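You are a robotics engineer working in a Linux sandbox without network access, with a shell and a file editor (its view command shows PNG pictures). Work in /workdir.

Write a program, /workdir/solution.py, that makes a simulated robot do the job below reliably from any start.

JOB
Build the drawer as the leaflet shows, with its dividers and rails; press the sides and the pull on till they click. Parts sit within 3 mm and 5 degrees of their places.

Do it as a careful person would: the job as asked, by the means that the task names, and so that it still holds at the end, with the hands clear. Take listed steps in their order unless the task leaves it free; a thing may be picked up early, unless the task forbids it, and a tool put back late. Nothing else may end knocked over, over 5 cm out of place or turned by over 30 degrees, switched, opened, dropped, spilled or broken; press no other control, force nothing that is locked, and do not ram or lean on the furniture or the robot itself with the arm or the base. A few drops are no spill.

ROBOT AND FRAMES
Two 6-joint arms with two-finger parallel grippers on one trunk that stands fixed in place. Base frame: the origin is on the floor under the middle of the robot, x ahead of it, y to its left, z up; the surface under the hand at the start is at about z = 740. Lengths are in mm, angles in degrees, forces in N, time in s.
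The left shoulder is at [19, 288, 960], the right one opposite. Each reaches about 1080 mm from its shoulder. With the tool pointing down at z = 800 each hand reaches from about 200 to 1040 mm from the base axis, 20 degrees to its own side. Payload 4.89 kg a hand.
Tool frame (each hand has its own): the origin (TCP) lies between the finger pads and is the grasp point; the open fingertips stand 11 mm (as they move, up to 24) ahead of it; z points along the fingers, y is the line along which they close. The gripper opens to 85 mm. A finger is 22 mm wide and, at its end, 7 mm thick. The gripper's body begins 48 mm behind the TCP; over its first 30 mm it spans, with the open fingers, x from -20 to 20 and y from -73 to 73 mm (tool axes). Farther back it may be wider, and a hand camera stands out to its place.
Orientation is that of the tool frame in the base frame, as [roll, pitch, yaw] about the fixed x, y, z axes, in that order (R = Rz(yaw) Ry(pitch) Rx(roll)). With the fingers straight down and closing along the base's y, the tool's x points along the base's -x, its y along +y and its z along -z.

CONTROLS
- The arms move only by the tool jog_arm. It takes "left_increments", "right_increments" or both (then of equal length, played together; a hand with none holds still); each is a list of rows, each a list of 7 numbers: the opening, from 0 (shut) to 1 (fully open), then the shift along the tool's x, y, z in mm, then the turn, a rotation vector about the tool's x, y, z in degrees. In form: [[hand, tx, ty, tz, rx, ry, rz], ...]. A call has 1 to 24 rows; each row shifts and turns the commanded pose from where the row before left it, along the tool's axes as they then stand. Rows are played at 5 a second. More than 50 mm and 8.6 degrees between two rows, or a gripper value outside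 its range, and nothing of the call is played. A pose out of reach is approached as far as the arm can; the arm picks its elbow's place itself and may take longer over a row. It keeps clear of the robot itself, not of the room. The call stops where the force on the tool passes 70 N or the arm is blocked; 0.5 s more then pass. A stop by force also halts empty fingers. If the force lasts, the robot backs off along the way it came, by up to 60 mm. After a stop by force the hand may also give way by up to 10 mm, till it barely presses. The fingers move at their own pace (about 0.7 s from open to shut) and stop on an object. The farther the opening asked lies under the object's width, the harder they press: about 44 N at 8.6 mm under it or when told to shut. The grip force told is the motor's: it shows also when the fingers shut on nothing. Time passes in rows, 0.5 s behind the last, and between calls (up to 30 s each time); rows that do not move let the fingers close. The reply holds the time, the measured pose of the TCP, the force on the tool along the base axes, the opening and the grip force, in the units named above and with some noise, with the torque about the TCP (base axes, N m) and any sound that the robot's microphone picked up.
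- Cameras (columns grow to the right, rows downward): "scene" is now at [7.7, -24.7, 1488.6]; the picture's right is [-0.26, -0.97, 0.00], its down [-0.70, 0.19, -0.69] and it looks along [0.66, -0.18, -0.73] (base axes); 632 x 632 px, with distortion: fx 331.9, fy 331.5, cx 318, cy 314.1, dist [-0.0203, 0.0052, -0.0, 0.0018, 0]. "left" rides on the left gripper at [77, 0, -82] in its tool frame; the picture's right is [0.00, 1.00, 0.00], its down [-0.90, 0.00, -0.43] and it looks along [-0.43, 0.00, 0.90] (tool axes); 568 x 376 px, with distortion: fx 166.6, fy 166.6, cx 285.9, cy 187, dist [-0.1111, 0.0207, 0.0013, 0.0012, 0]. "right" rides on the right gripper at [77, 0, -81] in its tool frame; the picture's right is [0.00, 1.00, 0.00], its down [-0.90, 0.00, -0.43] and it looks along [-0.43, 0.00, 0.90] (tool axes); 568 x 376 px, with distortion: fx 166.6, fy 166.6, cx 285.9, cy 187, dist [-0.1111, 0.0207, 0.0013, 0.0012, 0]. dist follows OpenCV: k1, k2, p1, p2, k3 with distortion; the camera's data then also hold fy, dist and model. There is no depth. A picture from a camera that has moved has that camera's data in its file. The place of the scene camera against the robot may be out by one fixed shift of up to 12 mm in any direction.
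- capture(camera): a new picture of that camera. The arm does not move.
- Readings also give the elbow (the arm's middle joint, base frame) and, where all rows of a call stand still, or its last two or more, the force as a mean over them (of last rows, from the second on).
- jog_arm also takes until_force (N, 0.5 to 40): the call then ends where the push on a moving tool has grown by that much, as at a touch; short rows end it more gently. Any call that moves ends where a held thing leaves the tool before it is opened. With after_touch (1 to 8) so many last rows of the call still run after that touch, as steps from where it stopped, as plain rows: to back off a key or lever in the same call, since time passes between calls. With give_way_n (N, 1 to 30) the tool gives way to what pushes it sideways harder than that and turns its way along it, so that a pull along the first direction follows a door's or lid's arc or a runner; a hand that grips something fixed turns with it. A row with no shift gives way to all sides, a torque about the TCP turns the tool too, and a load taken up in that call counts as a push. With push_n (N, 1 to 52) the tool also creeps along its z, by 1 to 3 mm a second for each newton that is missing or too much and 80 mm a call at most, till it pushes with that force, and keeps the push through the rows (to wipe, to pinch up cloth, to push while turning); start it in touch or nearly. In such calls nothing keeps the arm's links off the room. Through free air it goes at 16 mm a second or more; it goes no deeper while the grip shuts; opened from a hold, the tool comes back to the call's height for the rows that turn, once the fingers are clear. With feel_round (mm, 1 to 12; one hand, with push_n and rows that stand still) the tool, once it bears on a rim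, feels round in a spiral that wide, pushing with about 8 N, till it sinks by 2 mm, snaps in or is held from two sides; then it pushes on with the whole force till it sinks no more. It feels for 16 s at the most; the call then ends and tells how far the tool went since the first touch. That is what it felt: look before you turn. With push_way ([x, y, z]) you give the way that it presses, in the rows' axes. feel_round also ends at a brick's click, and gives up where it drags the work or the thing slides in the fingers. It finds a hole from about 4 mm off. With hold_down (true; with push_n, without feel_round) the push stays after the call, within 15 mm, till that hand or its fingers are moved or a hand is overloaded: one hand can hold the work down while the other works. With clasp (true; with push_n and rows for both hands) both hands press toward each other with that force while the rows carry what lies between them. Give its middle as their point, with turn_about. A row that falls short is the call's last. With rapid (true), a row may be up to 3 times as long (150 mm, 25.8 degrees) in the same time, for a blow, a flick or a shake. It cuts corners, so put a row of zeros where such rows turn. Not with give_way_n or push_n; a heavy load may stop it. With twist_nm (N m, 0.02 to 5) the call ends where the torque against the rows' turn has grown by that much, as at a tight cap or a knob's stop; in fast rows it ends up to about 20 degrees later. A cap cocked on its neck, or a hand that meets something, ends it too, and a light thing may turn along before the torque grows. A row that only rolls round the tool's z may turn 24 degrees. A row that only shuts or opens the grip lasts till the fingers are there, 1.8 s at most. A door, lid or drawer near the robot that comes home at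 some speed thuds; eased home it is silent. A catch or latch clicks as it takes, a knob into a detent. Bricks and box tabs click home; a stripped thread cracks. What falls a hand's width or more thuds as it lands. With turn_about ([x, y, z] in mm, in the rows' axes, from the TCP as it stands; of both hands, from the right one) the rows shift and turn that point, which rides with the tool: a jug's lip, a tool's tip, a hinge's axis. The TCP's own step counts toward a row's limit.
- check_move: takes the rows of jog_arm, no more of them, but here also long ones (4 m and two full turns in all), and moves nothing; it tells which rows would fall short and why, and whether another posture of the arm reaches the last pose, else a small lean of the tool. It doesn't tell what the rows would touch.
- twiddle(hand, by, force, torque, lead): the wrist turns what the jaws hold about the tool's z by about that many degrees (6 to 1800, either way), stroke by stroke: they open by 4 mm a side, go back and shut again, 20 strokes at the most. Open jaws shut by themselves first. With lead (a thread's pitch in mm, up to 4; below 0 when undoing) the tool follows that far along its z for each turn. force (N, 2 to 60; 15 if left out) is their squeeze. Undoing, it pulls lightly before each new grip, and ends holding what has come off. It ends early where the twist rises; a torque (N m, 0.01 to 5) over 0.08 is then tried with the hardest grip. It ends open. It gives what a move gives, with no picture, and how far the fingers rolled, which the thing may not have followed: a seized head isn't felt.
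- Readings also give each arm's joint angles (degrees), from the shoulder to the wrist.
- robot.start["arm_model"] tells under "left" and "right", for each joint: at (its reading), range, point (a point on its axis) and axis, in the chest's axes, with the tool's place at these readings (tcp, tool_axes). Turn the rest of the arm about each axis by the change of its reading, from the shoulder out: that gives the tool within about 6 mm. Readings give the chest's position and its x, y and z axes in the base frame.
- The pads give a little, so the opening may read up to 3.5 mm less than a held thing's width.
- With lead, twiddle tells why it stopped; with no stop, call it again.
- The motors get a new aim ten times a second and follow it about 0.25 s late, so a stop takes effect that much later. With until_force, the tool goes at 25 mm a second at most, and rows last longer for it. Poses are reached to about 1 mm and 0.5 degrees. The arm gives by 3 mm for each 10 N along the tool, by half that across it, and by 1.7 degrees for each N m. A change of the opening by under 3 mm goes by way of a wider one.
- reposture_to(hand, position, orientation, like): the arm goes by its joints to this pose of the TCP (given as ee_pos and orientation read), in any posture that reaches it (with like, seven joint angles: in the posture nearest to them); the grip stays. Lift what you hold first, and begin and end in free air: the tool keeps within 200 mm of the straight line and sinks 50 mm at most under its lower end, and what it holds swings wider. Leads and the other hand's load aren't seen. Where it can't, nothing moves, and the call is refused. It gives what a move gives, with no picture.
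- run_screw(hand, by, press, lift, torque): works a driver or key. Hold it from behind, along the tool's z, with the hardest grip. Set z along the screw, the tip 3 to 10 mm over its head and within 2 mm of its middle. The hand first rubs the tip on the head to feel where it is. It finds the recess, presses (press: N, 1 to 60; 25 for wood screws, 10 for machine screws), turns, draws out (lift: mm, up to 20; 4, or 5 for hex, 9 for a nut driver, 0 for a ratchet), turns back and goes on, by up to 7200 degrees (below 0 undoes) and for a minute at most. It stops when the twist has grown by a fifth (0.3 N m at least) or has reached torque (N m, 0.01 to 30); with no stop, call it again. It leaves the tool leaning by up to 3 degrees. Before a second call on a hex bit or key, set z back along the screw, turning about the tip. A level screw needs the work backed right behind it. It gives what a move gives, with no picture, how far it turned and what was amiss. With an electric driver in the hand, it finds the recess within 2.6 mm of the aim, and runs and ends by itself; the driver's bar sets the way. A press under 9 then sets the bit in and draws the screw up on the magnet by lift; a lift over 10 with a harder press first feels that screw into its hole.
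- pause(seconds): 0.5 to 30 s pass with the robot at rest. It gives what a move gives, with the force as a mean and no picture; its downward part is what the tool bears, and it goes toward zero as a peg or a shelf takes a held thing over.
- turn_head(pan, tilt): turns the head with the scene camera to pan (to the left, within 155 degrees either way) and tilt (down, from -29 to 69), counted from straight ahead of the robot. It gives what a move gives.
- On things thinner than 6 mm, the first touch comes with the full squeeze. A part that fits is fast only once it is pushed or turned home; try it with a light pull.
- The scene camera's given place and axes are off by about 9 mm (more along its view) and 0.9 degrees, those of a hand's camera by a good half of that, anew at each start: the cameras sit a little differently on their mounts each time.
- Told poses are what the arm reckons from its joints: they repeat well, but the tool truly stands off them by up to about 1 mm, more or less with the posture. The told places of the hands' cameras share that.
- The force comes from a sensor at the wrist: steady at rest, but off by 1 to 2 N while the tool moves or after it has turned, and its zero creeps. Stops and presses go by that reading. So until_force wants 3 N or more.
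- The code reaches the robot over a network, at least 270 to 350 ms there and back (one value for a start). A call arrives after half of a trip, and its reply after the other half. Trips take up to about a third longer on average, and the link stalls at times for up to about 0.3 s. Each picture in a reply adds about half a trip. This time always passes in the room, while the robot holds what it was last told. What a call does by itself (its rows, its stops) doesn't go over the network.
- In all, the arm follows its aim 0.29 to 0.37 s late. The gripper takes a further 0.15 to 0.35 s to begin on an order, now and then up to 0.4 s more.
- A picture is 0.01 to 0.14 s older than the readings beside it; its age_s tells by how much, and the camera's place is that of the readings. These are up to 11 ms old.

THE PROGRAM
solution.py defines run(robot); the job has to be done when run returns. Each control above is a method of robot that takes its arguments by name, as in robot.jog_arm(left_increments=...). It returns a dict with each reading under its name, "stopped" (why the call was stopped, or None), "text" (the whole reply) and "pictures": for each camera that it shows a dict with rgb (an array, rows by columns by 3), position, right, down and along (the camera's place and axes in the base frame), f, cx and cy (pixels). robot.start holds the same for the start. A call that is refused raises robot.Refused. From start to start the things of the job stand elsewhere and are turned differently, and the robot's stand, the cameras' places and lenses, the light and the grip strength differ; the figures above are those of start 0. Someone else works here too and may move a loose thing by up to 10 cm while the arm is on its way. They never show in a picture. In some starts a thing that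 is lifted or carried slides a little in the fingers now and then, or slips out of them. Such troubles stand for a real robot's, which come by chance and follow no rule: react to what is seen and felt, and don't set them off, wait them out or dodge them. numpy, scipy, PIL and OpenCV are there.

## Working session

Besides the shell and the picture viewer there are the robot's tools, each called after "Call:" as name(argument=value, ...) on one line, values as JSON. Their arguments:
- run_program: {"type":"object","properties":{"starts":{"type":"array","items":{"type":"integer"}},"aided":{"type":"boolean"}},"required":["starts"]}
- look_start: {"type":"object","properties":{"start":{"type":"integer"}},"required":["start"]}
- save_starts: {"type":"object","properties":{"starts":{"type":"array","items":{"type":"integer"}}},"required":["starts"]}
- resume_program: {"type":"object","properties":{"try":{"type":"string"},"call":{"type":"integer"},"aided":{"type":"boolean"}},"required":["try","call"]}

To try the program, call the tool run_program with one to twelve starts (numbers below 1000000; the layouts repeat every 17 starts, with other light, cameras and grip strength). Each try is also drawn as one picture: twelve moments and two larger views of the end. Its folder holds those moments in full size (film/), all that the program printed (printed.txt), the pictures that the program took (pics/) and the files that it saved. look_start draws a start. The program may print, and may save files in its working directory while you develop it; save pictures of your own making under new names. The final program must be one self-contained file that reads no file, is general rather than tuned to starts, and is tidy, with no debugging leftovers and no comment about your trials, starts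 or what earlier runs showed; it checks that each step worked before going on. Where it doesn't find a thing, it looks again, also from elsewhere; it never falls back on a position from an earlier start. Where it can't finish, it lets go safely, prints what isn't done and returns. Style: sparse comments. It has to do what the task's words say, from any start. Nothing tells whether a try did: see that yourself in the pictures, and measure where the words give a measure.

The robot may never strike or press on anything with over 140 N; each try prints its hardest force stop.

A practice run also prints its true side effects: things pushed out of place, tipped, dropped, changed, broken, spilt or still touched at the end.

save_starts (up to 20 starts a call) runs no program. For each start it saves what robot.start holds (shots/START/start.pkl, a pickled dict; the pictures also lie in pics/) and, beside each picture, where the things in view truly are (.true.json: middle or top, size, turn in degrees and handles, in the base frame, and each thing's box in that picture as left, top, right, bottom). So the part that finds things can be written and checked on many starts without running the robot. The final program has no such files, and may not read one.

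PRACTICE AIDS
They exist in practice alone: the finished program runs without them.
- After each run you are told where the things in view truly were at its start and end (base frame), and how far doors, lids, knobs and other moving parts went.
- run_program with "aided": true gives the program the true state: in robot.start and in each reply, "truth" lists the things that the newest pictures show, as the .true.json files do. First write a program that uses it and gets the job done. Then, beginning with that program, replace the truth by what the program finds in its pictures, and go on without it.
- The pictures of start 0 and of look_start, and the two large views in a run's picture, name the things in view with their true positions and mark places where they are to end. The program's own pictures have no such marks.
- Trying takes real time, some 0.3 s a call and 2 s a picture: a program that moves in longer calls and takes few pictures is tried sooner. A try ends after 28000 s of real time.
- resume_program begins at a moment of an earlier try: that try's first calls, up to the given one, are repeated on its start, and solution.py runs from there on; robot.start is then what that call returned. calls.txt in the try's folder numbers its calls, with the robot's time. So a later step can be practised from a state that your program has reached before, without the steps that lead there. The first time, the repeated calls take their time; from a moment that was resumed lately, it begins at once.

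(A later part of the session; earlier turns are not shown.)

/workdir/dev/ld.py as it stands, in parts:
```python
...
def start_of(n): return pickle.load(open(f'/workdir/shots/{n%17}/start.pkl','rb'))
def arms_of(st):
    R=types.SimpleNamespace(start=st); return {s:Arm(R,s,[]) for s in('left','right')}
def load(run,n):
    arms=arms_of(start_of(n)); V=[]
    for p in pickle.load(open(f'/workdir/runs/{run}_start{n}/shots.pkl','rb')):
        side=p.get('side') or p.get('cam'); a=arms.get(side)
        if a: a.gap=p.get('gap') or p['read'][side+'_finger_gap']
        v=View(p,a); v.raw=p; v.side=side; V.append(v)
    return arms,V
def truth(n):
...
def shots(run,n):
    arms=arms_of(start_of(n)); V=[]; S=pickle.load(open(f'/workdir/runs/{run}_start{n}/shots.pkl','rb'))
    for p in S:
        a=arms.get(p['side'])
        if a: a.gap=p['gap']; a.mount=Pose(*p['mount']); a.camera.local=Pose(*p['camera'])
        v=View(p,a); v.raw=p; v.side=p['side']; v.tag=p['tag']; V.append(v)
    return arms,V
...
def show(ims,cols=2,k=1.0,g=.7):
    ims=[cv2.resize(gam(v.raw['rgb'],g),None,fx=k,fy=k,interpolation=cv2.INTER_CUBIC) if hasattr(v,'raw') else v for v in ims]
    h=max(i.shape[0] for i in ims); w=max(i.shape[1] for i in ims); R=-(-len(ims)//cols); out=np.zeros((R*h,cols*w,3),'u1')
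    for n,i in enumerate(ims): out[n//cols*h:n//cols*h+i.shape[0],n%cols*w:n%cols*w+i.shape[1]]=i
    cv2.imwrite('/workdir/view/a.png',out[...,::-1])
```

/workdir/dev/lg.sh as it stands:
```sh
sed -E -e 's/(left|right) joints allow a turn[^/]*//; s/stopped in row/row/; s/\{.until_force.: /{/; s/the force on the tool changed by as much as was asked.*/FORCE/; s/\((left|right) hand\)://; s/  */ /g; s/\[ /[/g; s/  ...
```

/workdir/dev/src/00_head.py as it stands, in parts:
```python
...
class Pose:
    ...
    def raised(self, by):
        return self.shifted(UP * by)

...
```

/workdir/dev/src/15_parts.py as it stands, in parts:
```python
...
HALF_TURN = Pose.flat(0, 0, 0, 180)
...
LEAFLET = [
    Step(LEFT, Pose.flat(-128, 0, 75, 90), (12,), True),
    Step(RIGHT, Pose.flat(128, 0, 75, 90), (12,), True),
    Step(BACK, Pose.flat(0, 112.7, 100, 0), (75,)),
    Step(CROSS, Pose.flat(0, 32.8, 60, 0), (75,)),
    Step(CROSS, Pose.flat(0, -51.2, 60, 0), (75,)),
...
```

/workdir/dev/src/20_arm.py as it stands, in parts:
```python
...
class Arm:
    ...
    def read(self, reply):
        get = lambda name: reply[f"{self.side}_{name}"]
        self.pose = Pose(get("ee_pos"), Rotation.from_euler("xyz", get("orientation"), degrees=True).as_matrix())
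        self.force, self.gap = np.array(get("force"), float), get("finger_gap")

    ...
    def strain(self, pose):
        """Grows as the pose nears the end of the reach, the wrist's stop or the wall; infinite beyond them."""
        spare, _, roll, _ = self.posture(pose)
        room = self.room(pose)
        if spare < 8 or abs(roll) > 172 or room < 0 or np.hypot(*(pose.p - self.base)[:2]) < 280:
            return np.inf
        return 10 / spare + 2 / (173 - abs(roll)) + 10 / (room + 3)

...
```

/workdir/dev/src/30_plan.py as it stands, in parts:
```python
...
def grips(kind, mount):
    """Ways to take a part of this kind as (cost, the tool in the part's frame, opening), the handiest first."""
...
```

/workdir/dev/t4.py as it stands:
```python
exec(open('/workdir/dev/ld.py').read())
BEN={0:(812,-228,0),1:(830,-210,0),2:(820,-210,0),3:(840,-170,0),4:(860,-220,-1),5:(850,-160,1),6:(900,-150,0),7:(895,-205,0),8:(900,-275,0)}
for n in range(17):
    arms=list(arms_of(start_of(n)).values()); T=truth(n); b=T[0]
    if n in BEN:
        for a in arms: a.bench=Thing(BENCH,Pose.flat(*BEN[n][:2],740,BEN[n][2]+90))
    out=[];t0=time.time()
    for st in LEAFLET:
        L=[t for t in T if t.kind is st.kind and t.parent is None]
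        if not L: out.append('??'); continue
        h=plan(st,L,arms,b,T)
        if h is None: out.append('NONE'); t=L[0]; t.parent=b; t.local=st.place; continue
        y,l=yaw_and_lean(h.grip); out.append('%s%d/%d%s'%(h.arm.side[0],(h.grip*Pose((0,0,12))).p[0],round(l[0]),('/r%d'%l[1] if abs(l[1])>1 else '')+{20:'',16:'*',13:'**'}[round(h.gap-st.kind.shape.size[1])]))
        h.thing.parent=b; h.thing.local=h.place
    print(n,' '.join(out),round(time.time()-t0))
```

```bash
cd /workdir; sh dev/lg.sh 016_start4 230 | grep -n -v "^ line\|^ there" | tail -32; grep -h "left the tool\|slipped" runs/01[456]*/log.txt | cut -c1-330
```

```text
1:capture keys ['stopped', 'text', 'taken', 'truth', 'pictures']
2:overview bench [866. -223.3 740. 89.] bottom [701.7 -180.4 756. -10.] 9s
3:calib left [3.04 -2.29 3.3 0.64 0.41 0.03] [719.4 -177.4 756. -8.9] [0.75 0.72 0.78 0.77 0.72 0.75] 34s
4:calib right [-1.2 3.66 -5.37 -0.37 0.21 -0.22] [718.8 -176.8 756. -8.7] [0.77 0.75 0.77 0.78 0.73 0.76] 38s
5:survey front [740 -612 883 13]; back [724 -544 849 13]; left side [770 36 824 2]; right side [769 -372 815 -167]; cross divider [767 86 809 -178]; cross divider [765 132 809 -178]; long divider [763 178 809 -178]; long divider [76
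6:STEP left side call 44
9:take left side None right grip [0. 0. -8.] (0.0, ([0., 0.])) gap 34.0 14.0 held [0.26 0. 7.2 0. 0. 0.] F [0.2 -0.1 -3.7] call 53 36s
13: jog 69 r 8 {10} [593.6 -158.4 824.] F [-2.6 0.4 -3.1] T [0. -0.06 -0.13] gap 14.0 / heard: snap / row 7 FORCE
15: insert above seat 0.4 F [-2.6 0.4 -3.1] ['snap'] call 71
16: sits True [-0. 0.1 0. 0.1 0.1 -0.] s 0.69 0.69
17:set left side None call 77 57s
18:STEP right side call 77
21:take right side None right grip [0. 0. -8.] (180.0, ([0., 0.])) gap 34.0 14.0 held [0.35 0. 9.4 0.16 0. 180.] F [-0.1 0.1 -3.4] call 86 18s
25: jog 102 r 8 {10} [846.6 -194.6 821.4] F [2.8 0.5 -4.] T [-0.24 0. 0.08] gap 14.0 / heard: snap / row 8 FORCE
27: insert above seat -0.0 F [2.8 0.5 -4.] ['snap'] call 104
28: sits True [0. -0.1 -0.1 -0.4 -0. -0.] s 0.62 0.55
29:set right side None call 110 66s
30:STEP back call 110
33: jog 119 r 5 {} [704.7 -549.1 889.4] F [0. 0.1 -1.] T [-0.01 0.01 0.01] gap 0.0 / row 5 the held thing left the tool; the commanded pose is now the measured one
34:take TROUBLE the back slipped out of the fingers
35:search True #57 [721. -544. 849. 0. 0. 13.] TRUE [([723.0, -544.0, 799.0], 13.0, 0, [749.0, 849.0])] 22s
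38:take back None right grip [-20. 0. -8.] (0.0, ([0., 0.])) gap 32.0 12.0 held [19.58 0. 7.16 0. 0.1 0.] F [-0.1 -0.2 -2.3] call 140 25s
42: jog 156 r 8 {10} [716.3 -61.5 848.8] F [0. -0.8 -0.2] T [0.04 -0.11 -0.05] gap 12.0 / row 7 FORCE
44: insert above seat 1.2 F [0. -0.8 -0.2] [] call 158
45: sits True [-0.1 0.4 0.5 -0.2 0.1 0.] s 0.75 0.74
46:set back None call 164 73s
47:STEP cross divider call 164
50:take TROUBLE the cross divider slipped out of the fingers
51: jog 174 l 2 {} [370. 419.7 1070.1] F [-0.3 0.1 0.6] T [-0.01 -0.07 0.01] gap 85.2 / row 1 the held thing left the tool; the commanded pose is now the measured one
52:END 174 calls 74 shots 974 s jog 306 capture 125
   jog 86 r 5 {} [ 709.2 -466.9  863.8] F [ 0.2  0.2 -0.7] T [-0.01  0.02 -0.04] gap 0.0 right joints allow a turn about the tool's z of: [190.0, -150.0] / stopped in row 5 (right hand): the held thing left the tool; the commanded pose is now the measured one
take TROUBLE the right arm was stopped: stopped in row 5 (right hand): the held thing left the tool; the commanded pose is now the measured one
   jog 153 r 12 {} [712.5 -99.5 983.2] F [ 0.7 -0.2  0.2] T [ 0.05  0.09 -0.01] gap 0.0 right joints allow a turn about the tool's z of: [150.0, -190.0] / heard: thud / stopped in row 11 (right hand): the held thing left the tool; the commanded pose is now the measured one
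set_in TROUBLE the right arm was stopped: stopped in row 11 (right hand): the held thing left the tool; the commanded pose is now the measured one
   jog 223 l 15 {} [657.4 134.7 982.4] F [ 0.7  2.4 -0.4] T [-0.27  0.08 -0.06] gap 0.0 left joints allow a turn about the tool's z of: [180.0, -160.0] / heard: thud / stopped in row 10 (left hand): the held thing left the tool; the commanded pose is now the measured one
set_in TROUBLE the left arm was stopped: stopped in row 10 (left hand): the held thing left the tool; the commanded pose is now the measured one
   jog 348 r 5 {} [ 928.  -351.7  814.2] F [0.1 0.1 0.3] T [-0.04 -0.01 -0.01] gap 0.0 right joints allow a turn about the tool's z of: [90.0, -260.0] / stopped in row 5 (right hand): the held thing left the tool; the commanded pose is now the measured one
take TROUBLE the rail slipped out of the fingers
   jog 119 r 5 {} [ 704.7 -549.1  889.4] F [ 0.   0.1 -1. ] T [-0.01  0.01  0.01] gap 0.0 right joints allow a turn about the tool's z of: [210.0, -130.0] / stopped in row 5 (right hand): the held thing left the tool; the commanded pose is now the measured one
take TROUBLE the back slipped out of the fingers
take TROUBLE the cross divider slipped out of the fingers
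   jog 174 l 2 {} [ 370.   419.7 1070.1] F [-0.3  0.1  0.6] T [-0.01 -0.07  0.01] gap 85.2 left joints allow a turn about the tool's z of: [150.0, -200.0] / stopped in row 1 (right hand): the held thing left the tool; the commanded pose is now the measured one
```

```bash
cd /workdir; time python3 dev/t4.py; python3 - <<'E'
import pickle,numpy as np
np.set_printoptions(suppress=True,precision=1,linewidth=200)
import glob
for n in (0,3,6,7):
    for r in sorted(glob.glob('/workdir/runs/01[456]_start%d'%n)+glob.glob('/workdir/runs/01[456]_start%d'%(n+17))):
        print(r[-12:],[l for l in open(r+'/log.txt') if l.startswith('overview')][0].strip())
E
```

```text
0 r0/0 r0/0 r-20/0 r-20/0 r-20/0 r-20/0 r-20/0 r-10/0 r-10/0 r0/-8/r7 r0/8/r-7* 3
1 r0/0 r0/0 r-20/0 r-20/0 l-20/0 l-20/0 r-20/0 r-10/0 r-10/0 l0/16 r0/-32/r-14* 2
2 r0/0 r0/0 NONE r-20/0 l-20/0 r-20/0 l-20/0 r-10/0 r-10/0 l20/-8 r0/0 2
3 l0/0 r0/0 r-20/0 l-20/0 l-20/0 l-20/0 l-20/0 r-10/0 r10/0 l10/0 r0/0 1
4 r0/0 r0/0 r-20/0 r-20/0 r-20/0 l-20/0 r-20/8 r-10/0 r-10/0 l50/-32 r0/-8 5
5 r0/0 r0/0 r-20/0 l-20/0 l-20/0 l-20/0 l-20/0 r-10/0 r10/0 l10/0 r0/0 1
6 l0/0 r0/0 r-20/0 r-20/0 l-20/0 l-20/0 l-20/0 r-10/0 r-20/16 r0/-8/r15* r0/16 8
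7 r0/0 r0/0 r-20/0 r-20/0 r-20/0 r-20/0 r-20/8 r-10/0 l10/0 r50/0 r0/-16 2
8 r0/0 r0/0 r-20/0 r-20/0 r-20/0 r-20/0 r-20/0 r-10/0 r-20/0 r-10/0/r8 r0/0 2
9 r0/0 r0/0 r-20/0 r-20/0 r-20/0 r-10/0 r-10/0 r-10/0 r10/0 r-20/8 r0/0 1
10 r0/0 r0/0 r-20/0 r-20/0 r-20/0 r-20/0 l-20/0 r10/0 r10/0 l-10/0 r0/8 1
11 l0/0 l0/0 l-20/0 l-20/0 l-20/0 l-20/0 l-20/0 l-10/32 l10/0 l0/-24 l0/0 2
12 l0/0 r0/0 r-20/0 r-20/0 l-20/0 l-20/0 r-20/8 r-10/0 r10/0 r50/-32 r0/-8 2
13 l0/0 r0/0 r-20/0 r-20/0 l-20/0 l-20/0 l-20/0 r-10/0 r-10/0 l10/0 r0/0/r-8 1
14 l0/0 r0/0 r-20/0 r-20/0 l-20/0 l-20/0 l-20/0 r-10/0 r10/0 l0/-16 r0/16 1
15 l0/0 r0/0 r-20/0 r-20/0 l-20/0 l-20/0 l-70/0 r-10/0 r-10/0 l20/-32 r0/-16/r-7** 3
16 r0/0 r0/0 r-20/0 r-20/0 r-20/0 r-20/0 r-20/0 r-10/0 r-10/0 r-10/0 r0/0 1
s/014_start0 overview bench [ 812.8 -226.3  740.    89.6] bottom [ 667.8 -230.2  756.   -84.4] 12s
/016_start17 overview bench [ 822.5 -204.6  740.    88.9] bottom [ 677.1 -221.8  756.   -88.1] 8s
s/014_start3 overview bench [ 845.6 -165.5  740.    89.7] bottom [ 690.9 -114.7  756.   -99.3] 10s
/016_start20 overview bench [ 850.  -151.3  740.    90.1] bottom [ 695.  -106.5  756.   -98.9] 9s
s/014_start6 overview bench [ 897.5 -147.   740.    89.4] bottom [ 727.4 -160.3  756.   -84.6] 17s
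/016_start23 overview bench [ 896.8 -145.1  740.    90.5] bottom [ 726.8 -146.6  756.   -83.5] 11s
s/014_start7 overview bench [ 898.6 -195.9  740.    89.8] bottom [ 728.4 -240.2  756.     5.8] 10s
/016_start24 overview bench [ 871.4 -210.7  740.    90.2] bottom [ 696.5 -241.2  756.     6.2] 10s
real	0m40.734s
user	0m40.689s
sys	0m0.136s
```

```bash
cd /workdir; for r in runs/01[3456]_*; do sh dev/lg.sh $(basename $r) 200 | grep -B2 -A1 "pop" | grep -v "^ line\|^ there\|^--" | sed "s|^|$(basename $r) |"; done | cut -c1-210 | head -50; ls runs/016_start14; cat runs/016_start14/printed.txt | tail -20 | cut -c1-400
```

```text
014_start1  jog 187 l 17 {12} [607.9 -182.5 872.7] F [-1.3 -4.5 0.3] T [0.08 -0.27 0.04] gap 8.0 / heard: pop / row 6 FORCE
014_start1  jog 190 l 24 {10} [608.4 -178.6 851.4] F [0.6 -0.2 -0.2] T [-0.01 0.09 -0.1] gap 8.0 / heard: pop / row 20 FORCE
014_start1  insert False r 1.2 above seat 41.6 F [0.6 -0.2 -0.2] snapped False call 190
014_start3  jog 311 r 16 {12} [546.8 -81.7 927.4] F [-1. -0.6 -5.1] T [0.11 -0.13 -0.01] gap 18.2 / heard: pop / row 6 FORCE
016_start14 take rail None left grip [4.88 0. 11.4] (0.0, ([-24., 0.])) gap 30.0 10.1 held [-0.69 0. -12.48 0. -24.2 0.] F [0. 0.4 0.] call 390 20s
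016_start14  jog 391 l 24 {} [808.5 -72.9 943.7] F [-0.3 -1.8 0.8] T [-0.28 0.1 -0.06] gap 10.5 / heard: pop
016_start24  jog 200 r 17 {12} [690.7 -302.8 863.9] F [-0.2 -1.6 -0.7] T [0.05 -0.03 -0.14] gap 8.1 / heard: pop, pop / row 6 FORCE
016_start24  jog 202 r 19 {10} [691.6 -303. 821.3] F [0.6 0. -0.1] T [0.03 0.07 -0.25] gap 8.1 / row 9 FORCE
016_start24  jog 205 r 16 {15} [696.2 -302.5 804.9] F [-1. 0.2 13.2] T [-0.12 0.12 -0.36] gap 8.3 / heard: snap
016_start24  insert above seat -2.2 F [-1. 0.2 13.2] ['pop', 'pop', 'snap'] call 207
016_start24  sits True [-0.2 0.2 -0.4 0.1 0.3 0.2] s 0.61 0.60
calls.txt
film
film.png
log.txt
pics
printed.txt
shots.pkl
solution.py
states.pkl
```

```bash
cd /workdir; cat > /tmp/p1.py <<'E'
exec(open('/workdir/dev/ld.py').read())
for n in range(17):
    arms=list(arms_of(start_of(n)).values()); T=truth(n); b=T[0]; out=[]
    for st in LEAFLET:
        s=''
        for arm in arms:
            best=None
            for cost,grip,gap in grips(st.kind,arm.mount):
                for place in ([st.place,st.place*HALF_TURN] if st.kind.either_way else [st.place]):
                    put=b.pose*place*grip
                    if arm.strain(put)+arm.strain(put.raised(st.entries[0]+30))<9: best=cost; break
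                if best is not None: break
            s+='-' if best is None else str(min(9,int(best)))
        out.append(s)
    print(n,' '.join(out))
E
python3 /tmp/p1.py
```

```text
0 00 -0 30 10 00 00 10 00 00 40 00
1 00 10 30 00 00 00 00 00 00 10 00
2 10 00 20 00 00 00 00 00 10 00 00
3 00 00 20 00 00 00 00 00 00 00 00
4 00 -0 00 00 00 00 10 30 00 50 30
5 00 00 00 00 00 00 00 10 00 00 00
6 00 30 20 00 00 00 00 00 00 20 00
7 00 -0 00 00 30 10 20 -0 00 40 -0
8 00 -0 -0 30 00 10 20 00 00 40 00
9 00 20 30 00 00 00 00 00 00 10 00
10 30 00 00 00 00 00 00 20 20 00 20
11 00 0- 05 03 03 0- 0- 03 03 0- 02
12 00 -0 30 00 00 00 10 00 00 30 00
13 00 00 10 00 00 00 00 00 00 00 00
14 00 20 20 00 00 00 00 00 00 10 00
15 00 40 -0 10 00 00 10 00 00 30 00
16 00 -0 20 00 00 00 10 00 00 30 00
```

```bash
cd /workdir; sh dev/lg.sh 016_start24 230 | grep -B9 -A9 "pop, pop" | head -24; sed -n '197,207p' runs/016_start24/calls.txt | cut -c1-200; sh dev/lg.sh 014_start3 230 | grep -B4 -A6 "pop" | head -14
```

```text
 sits True [-0.1 0. -0.5 -0.2 0.1 0.2] s 0.68 0.62
set cross divider None call 176 81s
STEP cross divider call 176
 there #78 [715.7 133.1 809. 178.1] [0.6 0.68] like 0.28
 there #79 [715.7 133.3 809. 178.2] [0.61 0.65 0.78] like 0.93
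take cross divider None right grip [20. 0. -8.] (180.0, ([0., 0.])) gap 28.0 8.1 held [20.18 0. 9. 0.47 0. 180.] F [-0.7 0. -2.] call 185 15s
 line #81 D [707.3 -249.7 5.6] s 0.71 0.63 0.46 0.71 held [20.6 -0.3 9.1] -0.6 off [-0.8 0.3 105.1 0.3 -0.1 -0.2] true dz -0.1 h 0/0.6
 line #83 D [707.4 -249.6 5.6] s 0.70 0.63 0.43 0.71 held [20.7 -0.4 9.2] -0.7 off [0.1 -0. 82.6 -0.2 -0.1 -0.2] true dz 0.4 h 1/0.3
 line #85 D [707.3 -249.5 5.6] s 0.68 0.63 0.36 0.71 held [20.3 -0.4 8.8] 0.0 off [0.2 0.2 68.8 -0.1 1.1 -0.2] true dz 1.2 h 5/4.5
 jog 200 r 17 {12} [690.7 -302.8 863.9] F [-0.2 -1.6 -0.7] T [0.05 -0.03 -0.14] gap 8.1 / heard: pop, pop / row 6 FORCE
 jog 202 r 19 {10} [691.6 -303. 821.3] F [0.6 0. -0.1] T [0.03 0.07 -0.25] gap 8.1 / row 9 FORCE
 line #87 D [707.2 -249.4 5.6] s 0.38 0.54 0.34 0.60 held [14.2 -0.8 12.1] 9.2 off [5.8 0.9 16.8 -0.1 8.8 -0.4] true dz 1.8 h 38/37.0
 jog 205 r 16 {15} [696.2 -302.5 804.9] F [-1. 0.2 13.2] T [-0.12 0.12 -0.36] gap 8.3 / heard: snap
 line #89 D [707.9 -249.2 5.7] s 0.44 0.58 0.33 0.55 held [15.3 -0.7 12.5] 8.2 off [-0.2 0.9 -1.4 0.1 -0.1 -0.3] true dz 1.4 h 0/0.6
 insert above seat -2.2 F [-1. 0.2 13.2] ['pop', 'pop', 'snap'] call 207
 sits True [-0.2 0.2 -0.4 0.1 0.3 0.2] s 0.61 0.60
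set cross divider None call 214 88s
STEP long divider call 214
 there #94 [717. 179.2 809. 178.1] [0.57 0.67] like 0.26
197 421.6 s jog_arm
198 421.9 s capture
199 422.4 s capture
200 425.4 s jog_arm
201 431.1 s jog_arm
202 433.8 s jog_arm
203 434.1 s capture
204 434.5 s capture
205 439.7 s jog_arm
206 440.0 s capture
207 440.4 s capture
take front True right grip [-10. 0. -8.] (0.0, ([0., 0.])) gap 38.0 18.2 held [9.52 0. 9.1 0. -0. 0.] F [0.3 0. -5.9] call 295 21s
 line #119 drawer [679.5 -110.9 756. -98.9] s 0.47 0.47 held [9.77 -0.43 9. 0. -0.04 0.14] off [-0.74 50.35 -147.32 -0.13 0.33 -0.24] seat z 867.5
 line #121 drawer [679.5 -111.1 756. -98.9] s 0.00 0.48 held [9.71 -0.5 8.92 0. -0.07 0.18] off [-0.04 0.12 -114.33 0.24 -0.46 -0.31] seat z 867.7
 line #123 drawer [679.6 -111.2 756. -99.] s 0.00 0.49 held [9.09 -0.52 8.77 0. -0.11 0.16] off [0.66 -0.39 -95.71 -0.24 0.06 0.21] seat z 867.6
 jog 311 r 16 {12} [546.8 -81.7 927.4] F [-1. -0.6 -5.1] T [0.11 -0.13 -0.01] gap 18.2 / heard: pop / row 6 FORCE
 line #125 drawer [680. -110.2 756. -99.3] s 0.00 0.30 held [9.94 -0.88 8.81 0. -0.1 0.29] off [-3.24 -0.39 -60.03 0.24 -0.08 -0.34] seat z 867.4
 jog 314 r 24 {10} [546.5 -80. 908.] F [0.2 0.2 -1.8] T [0.02 -0.01 0.] gap 18.2 / heard: snap / row 17 FORCE
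 insert False r 1.2 above seat 40.4 F [0.2 0.2 -1.8] snapped True call 314
 line #127 drawer [679.8 -110.5 756. -99.2] s 0.00 0.22 held [9.47 -0.75 8.88 0. -0.07 0.21] off [-1.81 -0.51 -96.46 0. -0.18 -0.18] seat z 867.3
 jog 324 r 16 {12} [547.3 -78.5 908.4] F [0.8 0.9 -2.] T [-0.13 0.14 -0.07] gap 18.2 / row 11 FORCE
 line #129 drawer [680. -110.3 756. -99.4] s 0.00 0.21 held [8.72 -0.52 8.88 0. -0.05 0.17] off [0.58 -0.28 -41.03 -0.24 0.22 -0.36] seat z 867.5
```

```bash
cd /workdir; cat > /tmp/p2.py <<'E'
exec(open('/workdir/dev/ld.py').read())
for n in range(17):
    T=json.load(open(f'/workdir/shots/{n}/pics/000_scene.true.json'))['things']
    if n==0: print([t['name'] for t in T]); print([t for t in T if 'leaf' in t['name'] or 'rack' in t['name']])
    print(n,[(t['name'][:5],[int(v) for v in t['centre'][:2]],int(t['yaw'])) for t in T if any(w in t['name'] for w in('leaf','rail','pull','bottom','instr'))])
arms,V=shots('016',9)
for v in V[:3]: print([(t['name'],t['centre'],t.get('size'),t['yaw'],t['foot_top_z']) for t in v.raw['truth'] or [] if 'drawer' not in t['name'] and 'divider' not in t['name']])
show([V[k] for k in (0,7,17,19)],2,1.0)
E
python3 /tmp/p2.py; grep -h "^overview" runs/016_*/log.txt
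```

```text
['drawer bottom', 'drawer back', 'drawer front', 'cross divider', 'long divider', 'cross divider', 'long divider', 'gallery rail', 'gallery rail', 'left drawer side', 'right drawer side', 'edge pull', 'board rack', 'board rack']
[{'name': 'board rack', 'centre': [663.0, 81.0, 753.0], 'size': [232.0, 200.0, 27.0], 'yaw': -79.0, 'tilt': 0, 'foot_top_z': [740.0, 767.0], 'box': [182, 312, 279, 386]}, {'name': 'board rack', 'centre': [770.0, -538.0, 753.0], 'size': [176.0, 200.0, 27.0], 'yaw': -95.0, 'tilt': 0, 'foot_top_z': [740.0, 767.0], 'box': [378, 266, 439, 308]}]
0 [('drawe', [690, -221], -86), ('galle', [873, -65], 171), ('galle', [760, -407], -91), ('edge ', [873, -273], -92)]
1 [('drawe', [660, -205], -97), ('galle', [883, 183], -28), ('galle', [879, -344], 179), ('edge ', [848, -110], -96)]
2 [('drawe', [678, -168], -178), ('galle', [900, 18], 9), ('galle', [958, -332], 2), ('edge ', [897, -216], -98)]
3 [('drawe', [680, -111], -99), ('galle', [885, 64], 10), ('galle', [905, -410], 11), ('edge ', [896, -182], -71)]
4 [('drawe', [720, -177], -9), ('galle', [953, 16], 14), ('galle', [931, -412], -7), ('edge ', [960, -215], -96)]
5 [('drawe', [642, -121], 90), ('galle', [848, 64], 10), ('galle', [897, -416], -6), ('edge ', [867, -149], 132)]
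6 [('drawe', [714, -159], -84), ('galle', [936, -24], -15), ('galle', [769, -330], -91), ('edge ', [911, -227], -96)]
7 [('drawe', [712, -250], 6), ('galle', [875, 39], -1), ('galle', [910, -385], 177), ('edge ', [935, -121], -89)]
8 [('drawe', [722, -254], -98), ('galle', [907, -76], -5), ('galle', [981, -515], 173), ('edge ', [949, -302], -102)]
9 [('drawe', [653, -225], -96), ('galle', [866, 27], 1), ('galle', [881, -462], 16), ('edge ', [863, -213], -98), ('drawe', [1018, -117], -92)]
10 [('drawe', [665, -196], 96), ('galle', [899, 122], 173), ('galle', [869, -442], 167), ('edge ', [878, -162], -92)]
11 [('drawe', [726, 348], 35), ('galle', [701, 665], 44), ('galle', [1022, 366], 41), ('edge ', [872, 505], -45)]
12 [('drawe', [727, -174], -83), ('galle', [968, 121], 151), ('galle', [927, -361], 1), ('edge ', [927, -120], -95)]
13 [('drawe', [658, -121], -94), ('galle', [878, 80], 2), ('galle', [882, -355], -2), ('edge ', [841, -125], -98)]
14 [('drawe', [715, -144], -89), ('galle', [920, 52], 2), ('galle', [922, -401], -1), ('edge ', [905, -167], 95)]
15 [('drawe', [736, -186], -90), ('galle', [933, 23], -2), ('galle', [922, -385], -4), ('edge ', [912, -179], -85)]
16 [('drawe', [681, -213], -85), ('galle', [867, -31], 3), ('galle', [887, -512], 175), ('edge ', [902, -269], -104), ('drawe', [1064, -252], -87)]
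[('gallery rail', [866.0, 27.0, 749.0], [10.0, 237.0, 18.0], 1.0, [740.0, 758.0]), ('gallery rail', [881.0, -462.0, 749.0], [10.0, 237.0, 18.0], 16.0, [740.0, 758.0]), ('edge pull', [863.0, -213.0, 749.0], [120.0, 46.0, 19.0], -98.0, [740.0, 759.0]), ('board rack', [673.0, -492.0, 753.0], [176.0, 200.0, 27.0], -93.0, [740.0, 767.0])]
[('gallery rail', [866.0, 27.0, 749.0], [10.0, 237.0, 18.0], 1.0, [740.0, 758.0]), ('gallery rail', [881.0, -462.0, 749.0], [10.0, 237.0, 18.0], 16.0, [740.0, 758.0]), ('edge pull', [863.0, -213.0, 749.0], [120.0, 46.0, 19.0], -98.0, [740.0, 759.0]), ('board rack', [687.0, 81.0, 753.0], [232.0, 200.0, 27.0], -85.0, [740.0, 767.0]), ('board rack', [673.0, -492.0, 753.0], [176.0, 200.0, 27.0], -93.0, [740.0, 767.0])]
[('gallery rail', [866.0, 27.0, 749.0], [10.0, 237.0, 18.0], 1.0, [740.0, 758.0]), ('gallery rail', [881.0, -462.0, 749.0], [10.0, 237.0, 18.0], 16.0, [740.0, 758.0]), ('edge pull', [863.0, -213.0, 749.0], [120.0, 46.0, 19.0], -98.0, [740.0, 759.0]), ('board rack', [673.0, -492.0, 753.0], [176.0, 200.0, 27.0], -93.0, [740.0, 767.0]), ('board rack', [687.0, 81.0, 753.0], [232.0, 200.0, 27.0], -85.0, [740.0, 767.0])]
overview bench [ 835.2 -226.5  740.    89.2] bottom [ 665.3 -219.3  756.    95.2] 9s
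overview bench [ 912.8 -177.3  740.    90.2] bottom [ 757.8 -188.   756.   -83.8] 11s
overview bench [ 819.6 -118.2  740.    90.4] bottom [ 639.7 -119.4  756.   -92.6] 11s
overview bench [ 855.9 -157.5  740.    89.3] bottom [ 681.3 -130.3  756.   -90.7] 9s
overview bench [ 898.5 -167.7  740.    90.4] bottom [ 748.7 -188.8  756.   -89.6] 9s
overview bench [ 831.9 -186.5  740.    89.3] bottom [ 676.8 -189.6  756.   -84.7] 9s
overview bench [ 822.5 -204.6  740.    88.9] bottom [ 677.1 -221.8  756.   -88.1] 8s
overview bench [ 850.  -151.3  740.    90.1] bottom [ 695.  -106.5  756.   -98.9] 9s
overview bench [ 896.8 -145.1  740.    90.5] bottom [ 726.8 -146.6  756.   -83.5] 11s
overview bench [ 871.4 -210.7  740.    90.2] bottom [ 696.5 -241.2  756.     6.2] 10s
overview bench [ 866.  -223.3  740.    89. ] bottom [ 701.7 -180.4  756.   -10. ] 9s
overview bench [ 829.4 -198.9  740.    89.8] bottom [ 644.3 -208.2  756.   -96.2] 9s
```

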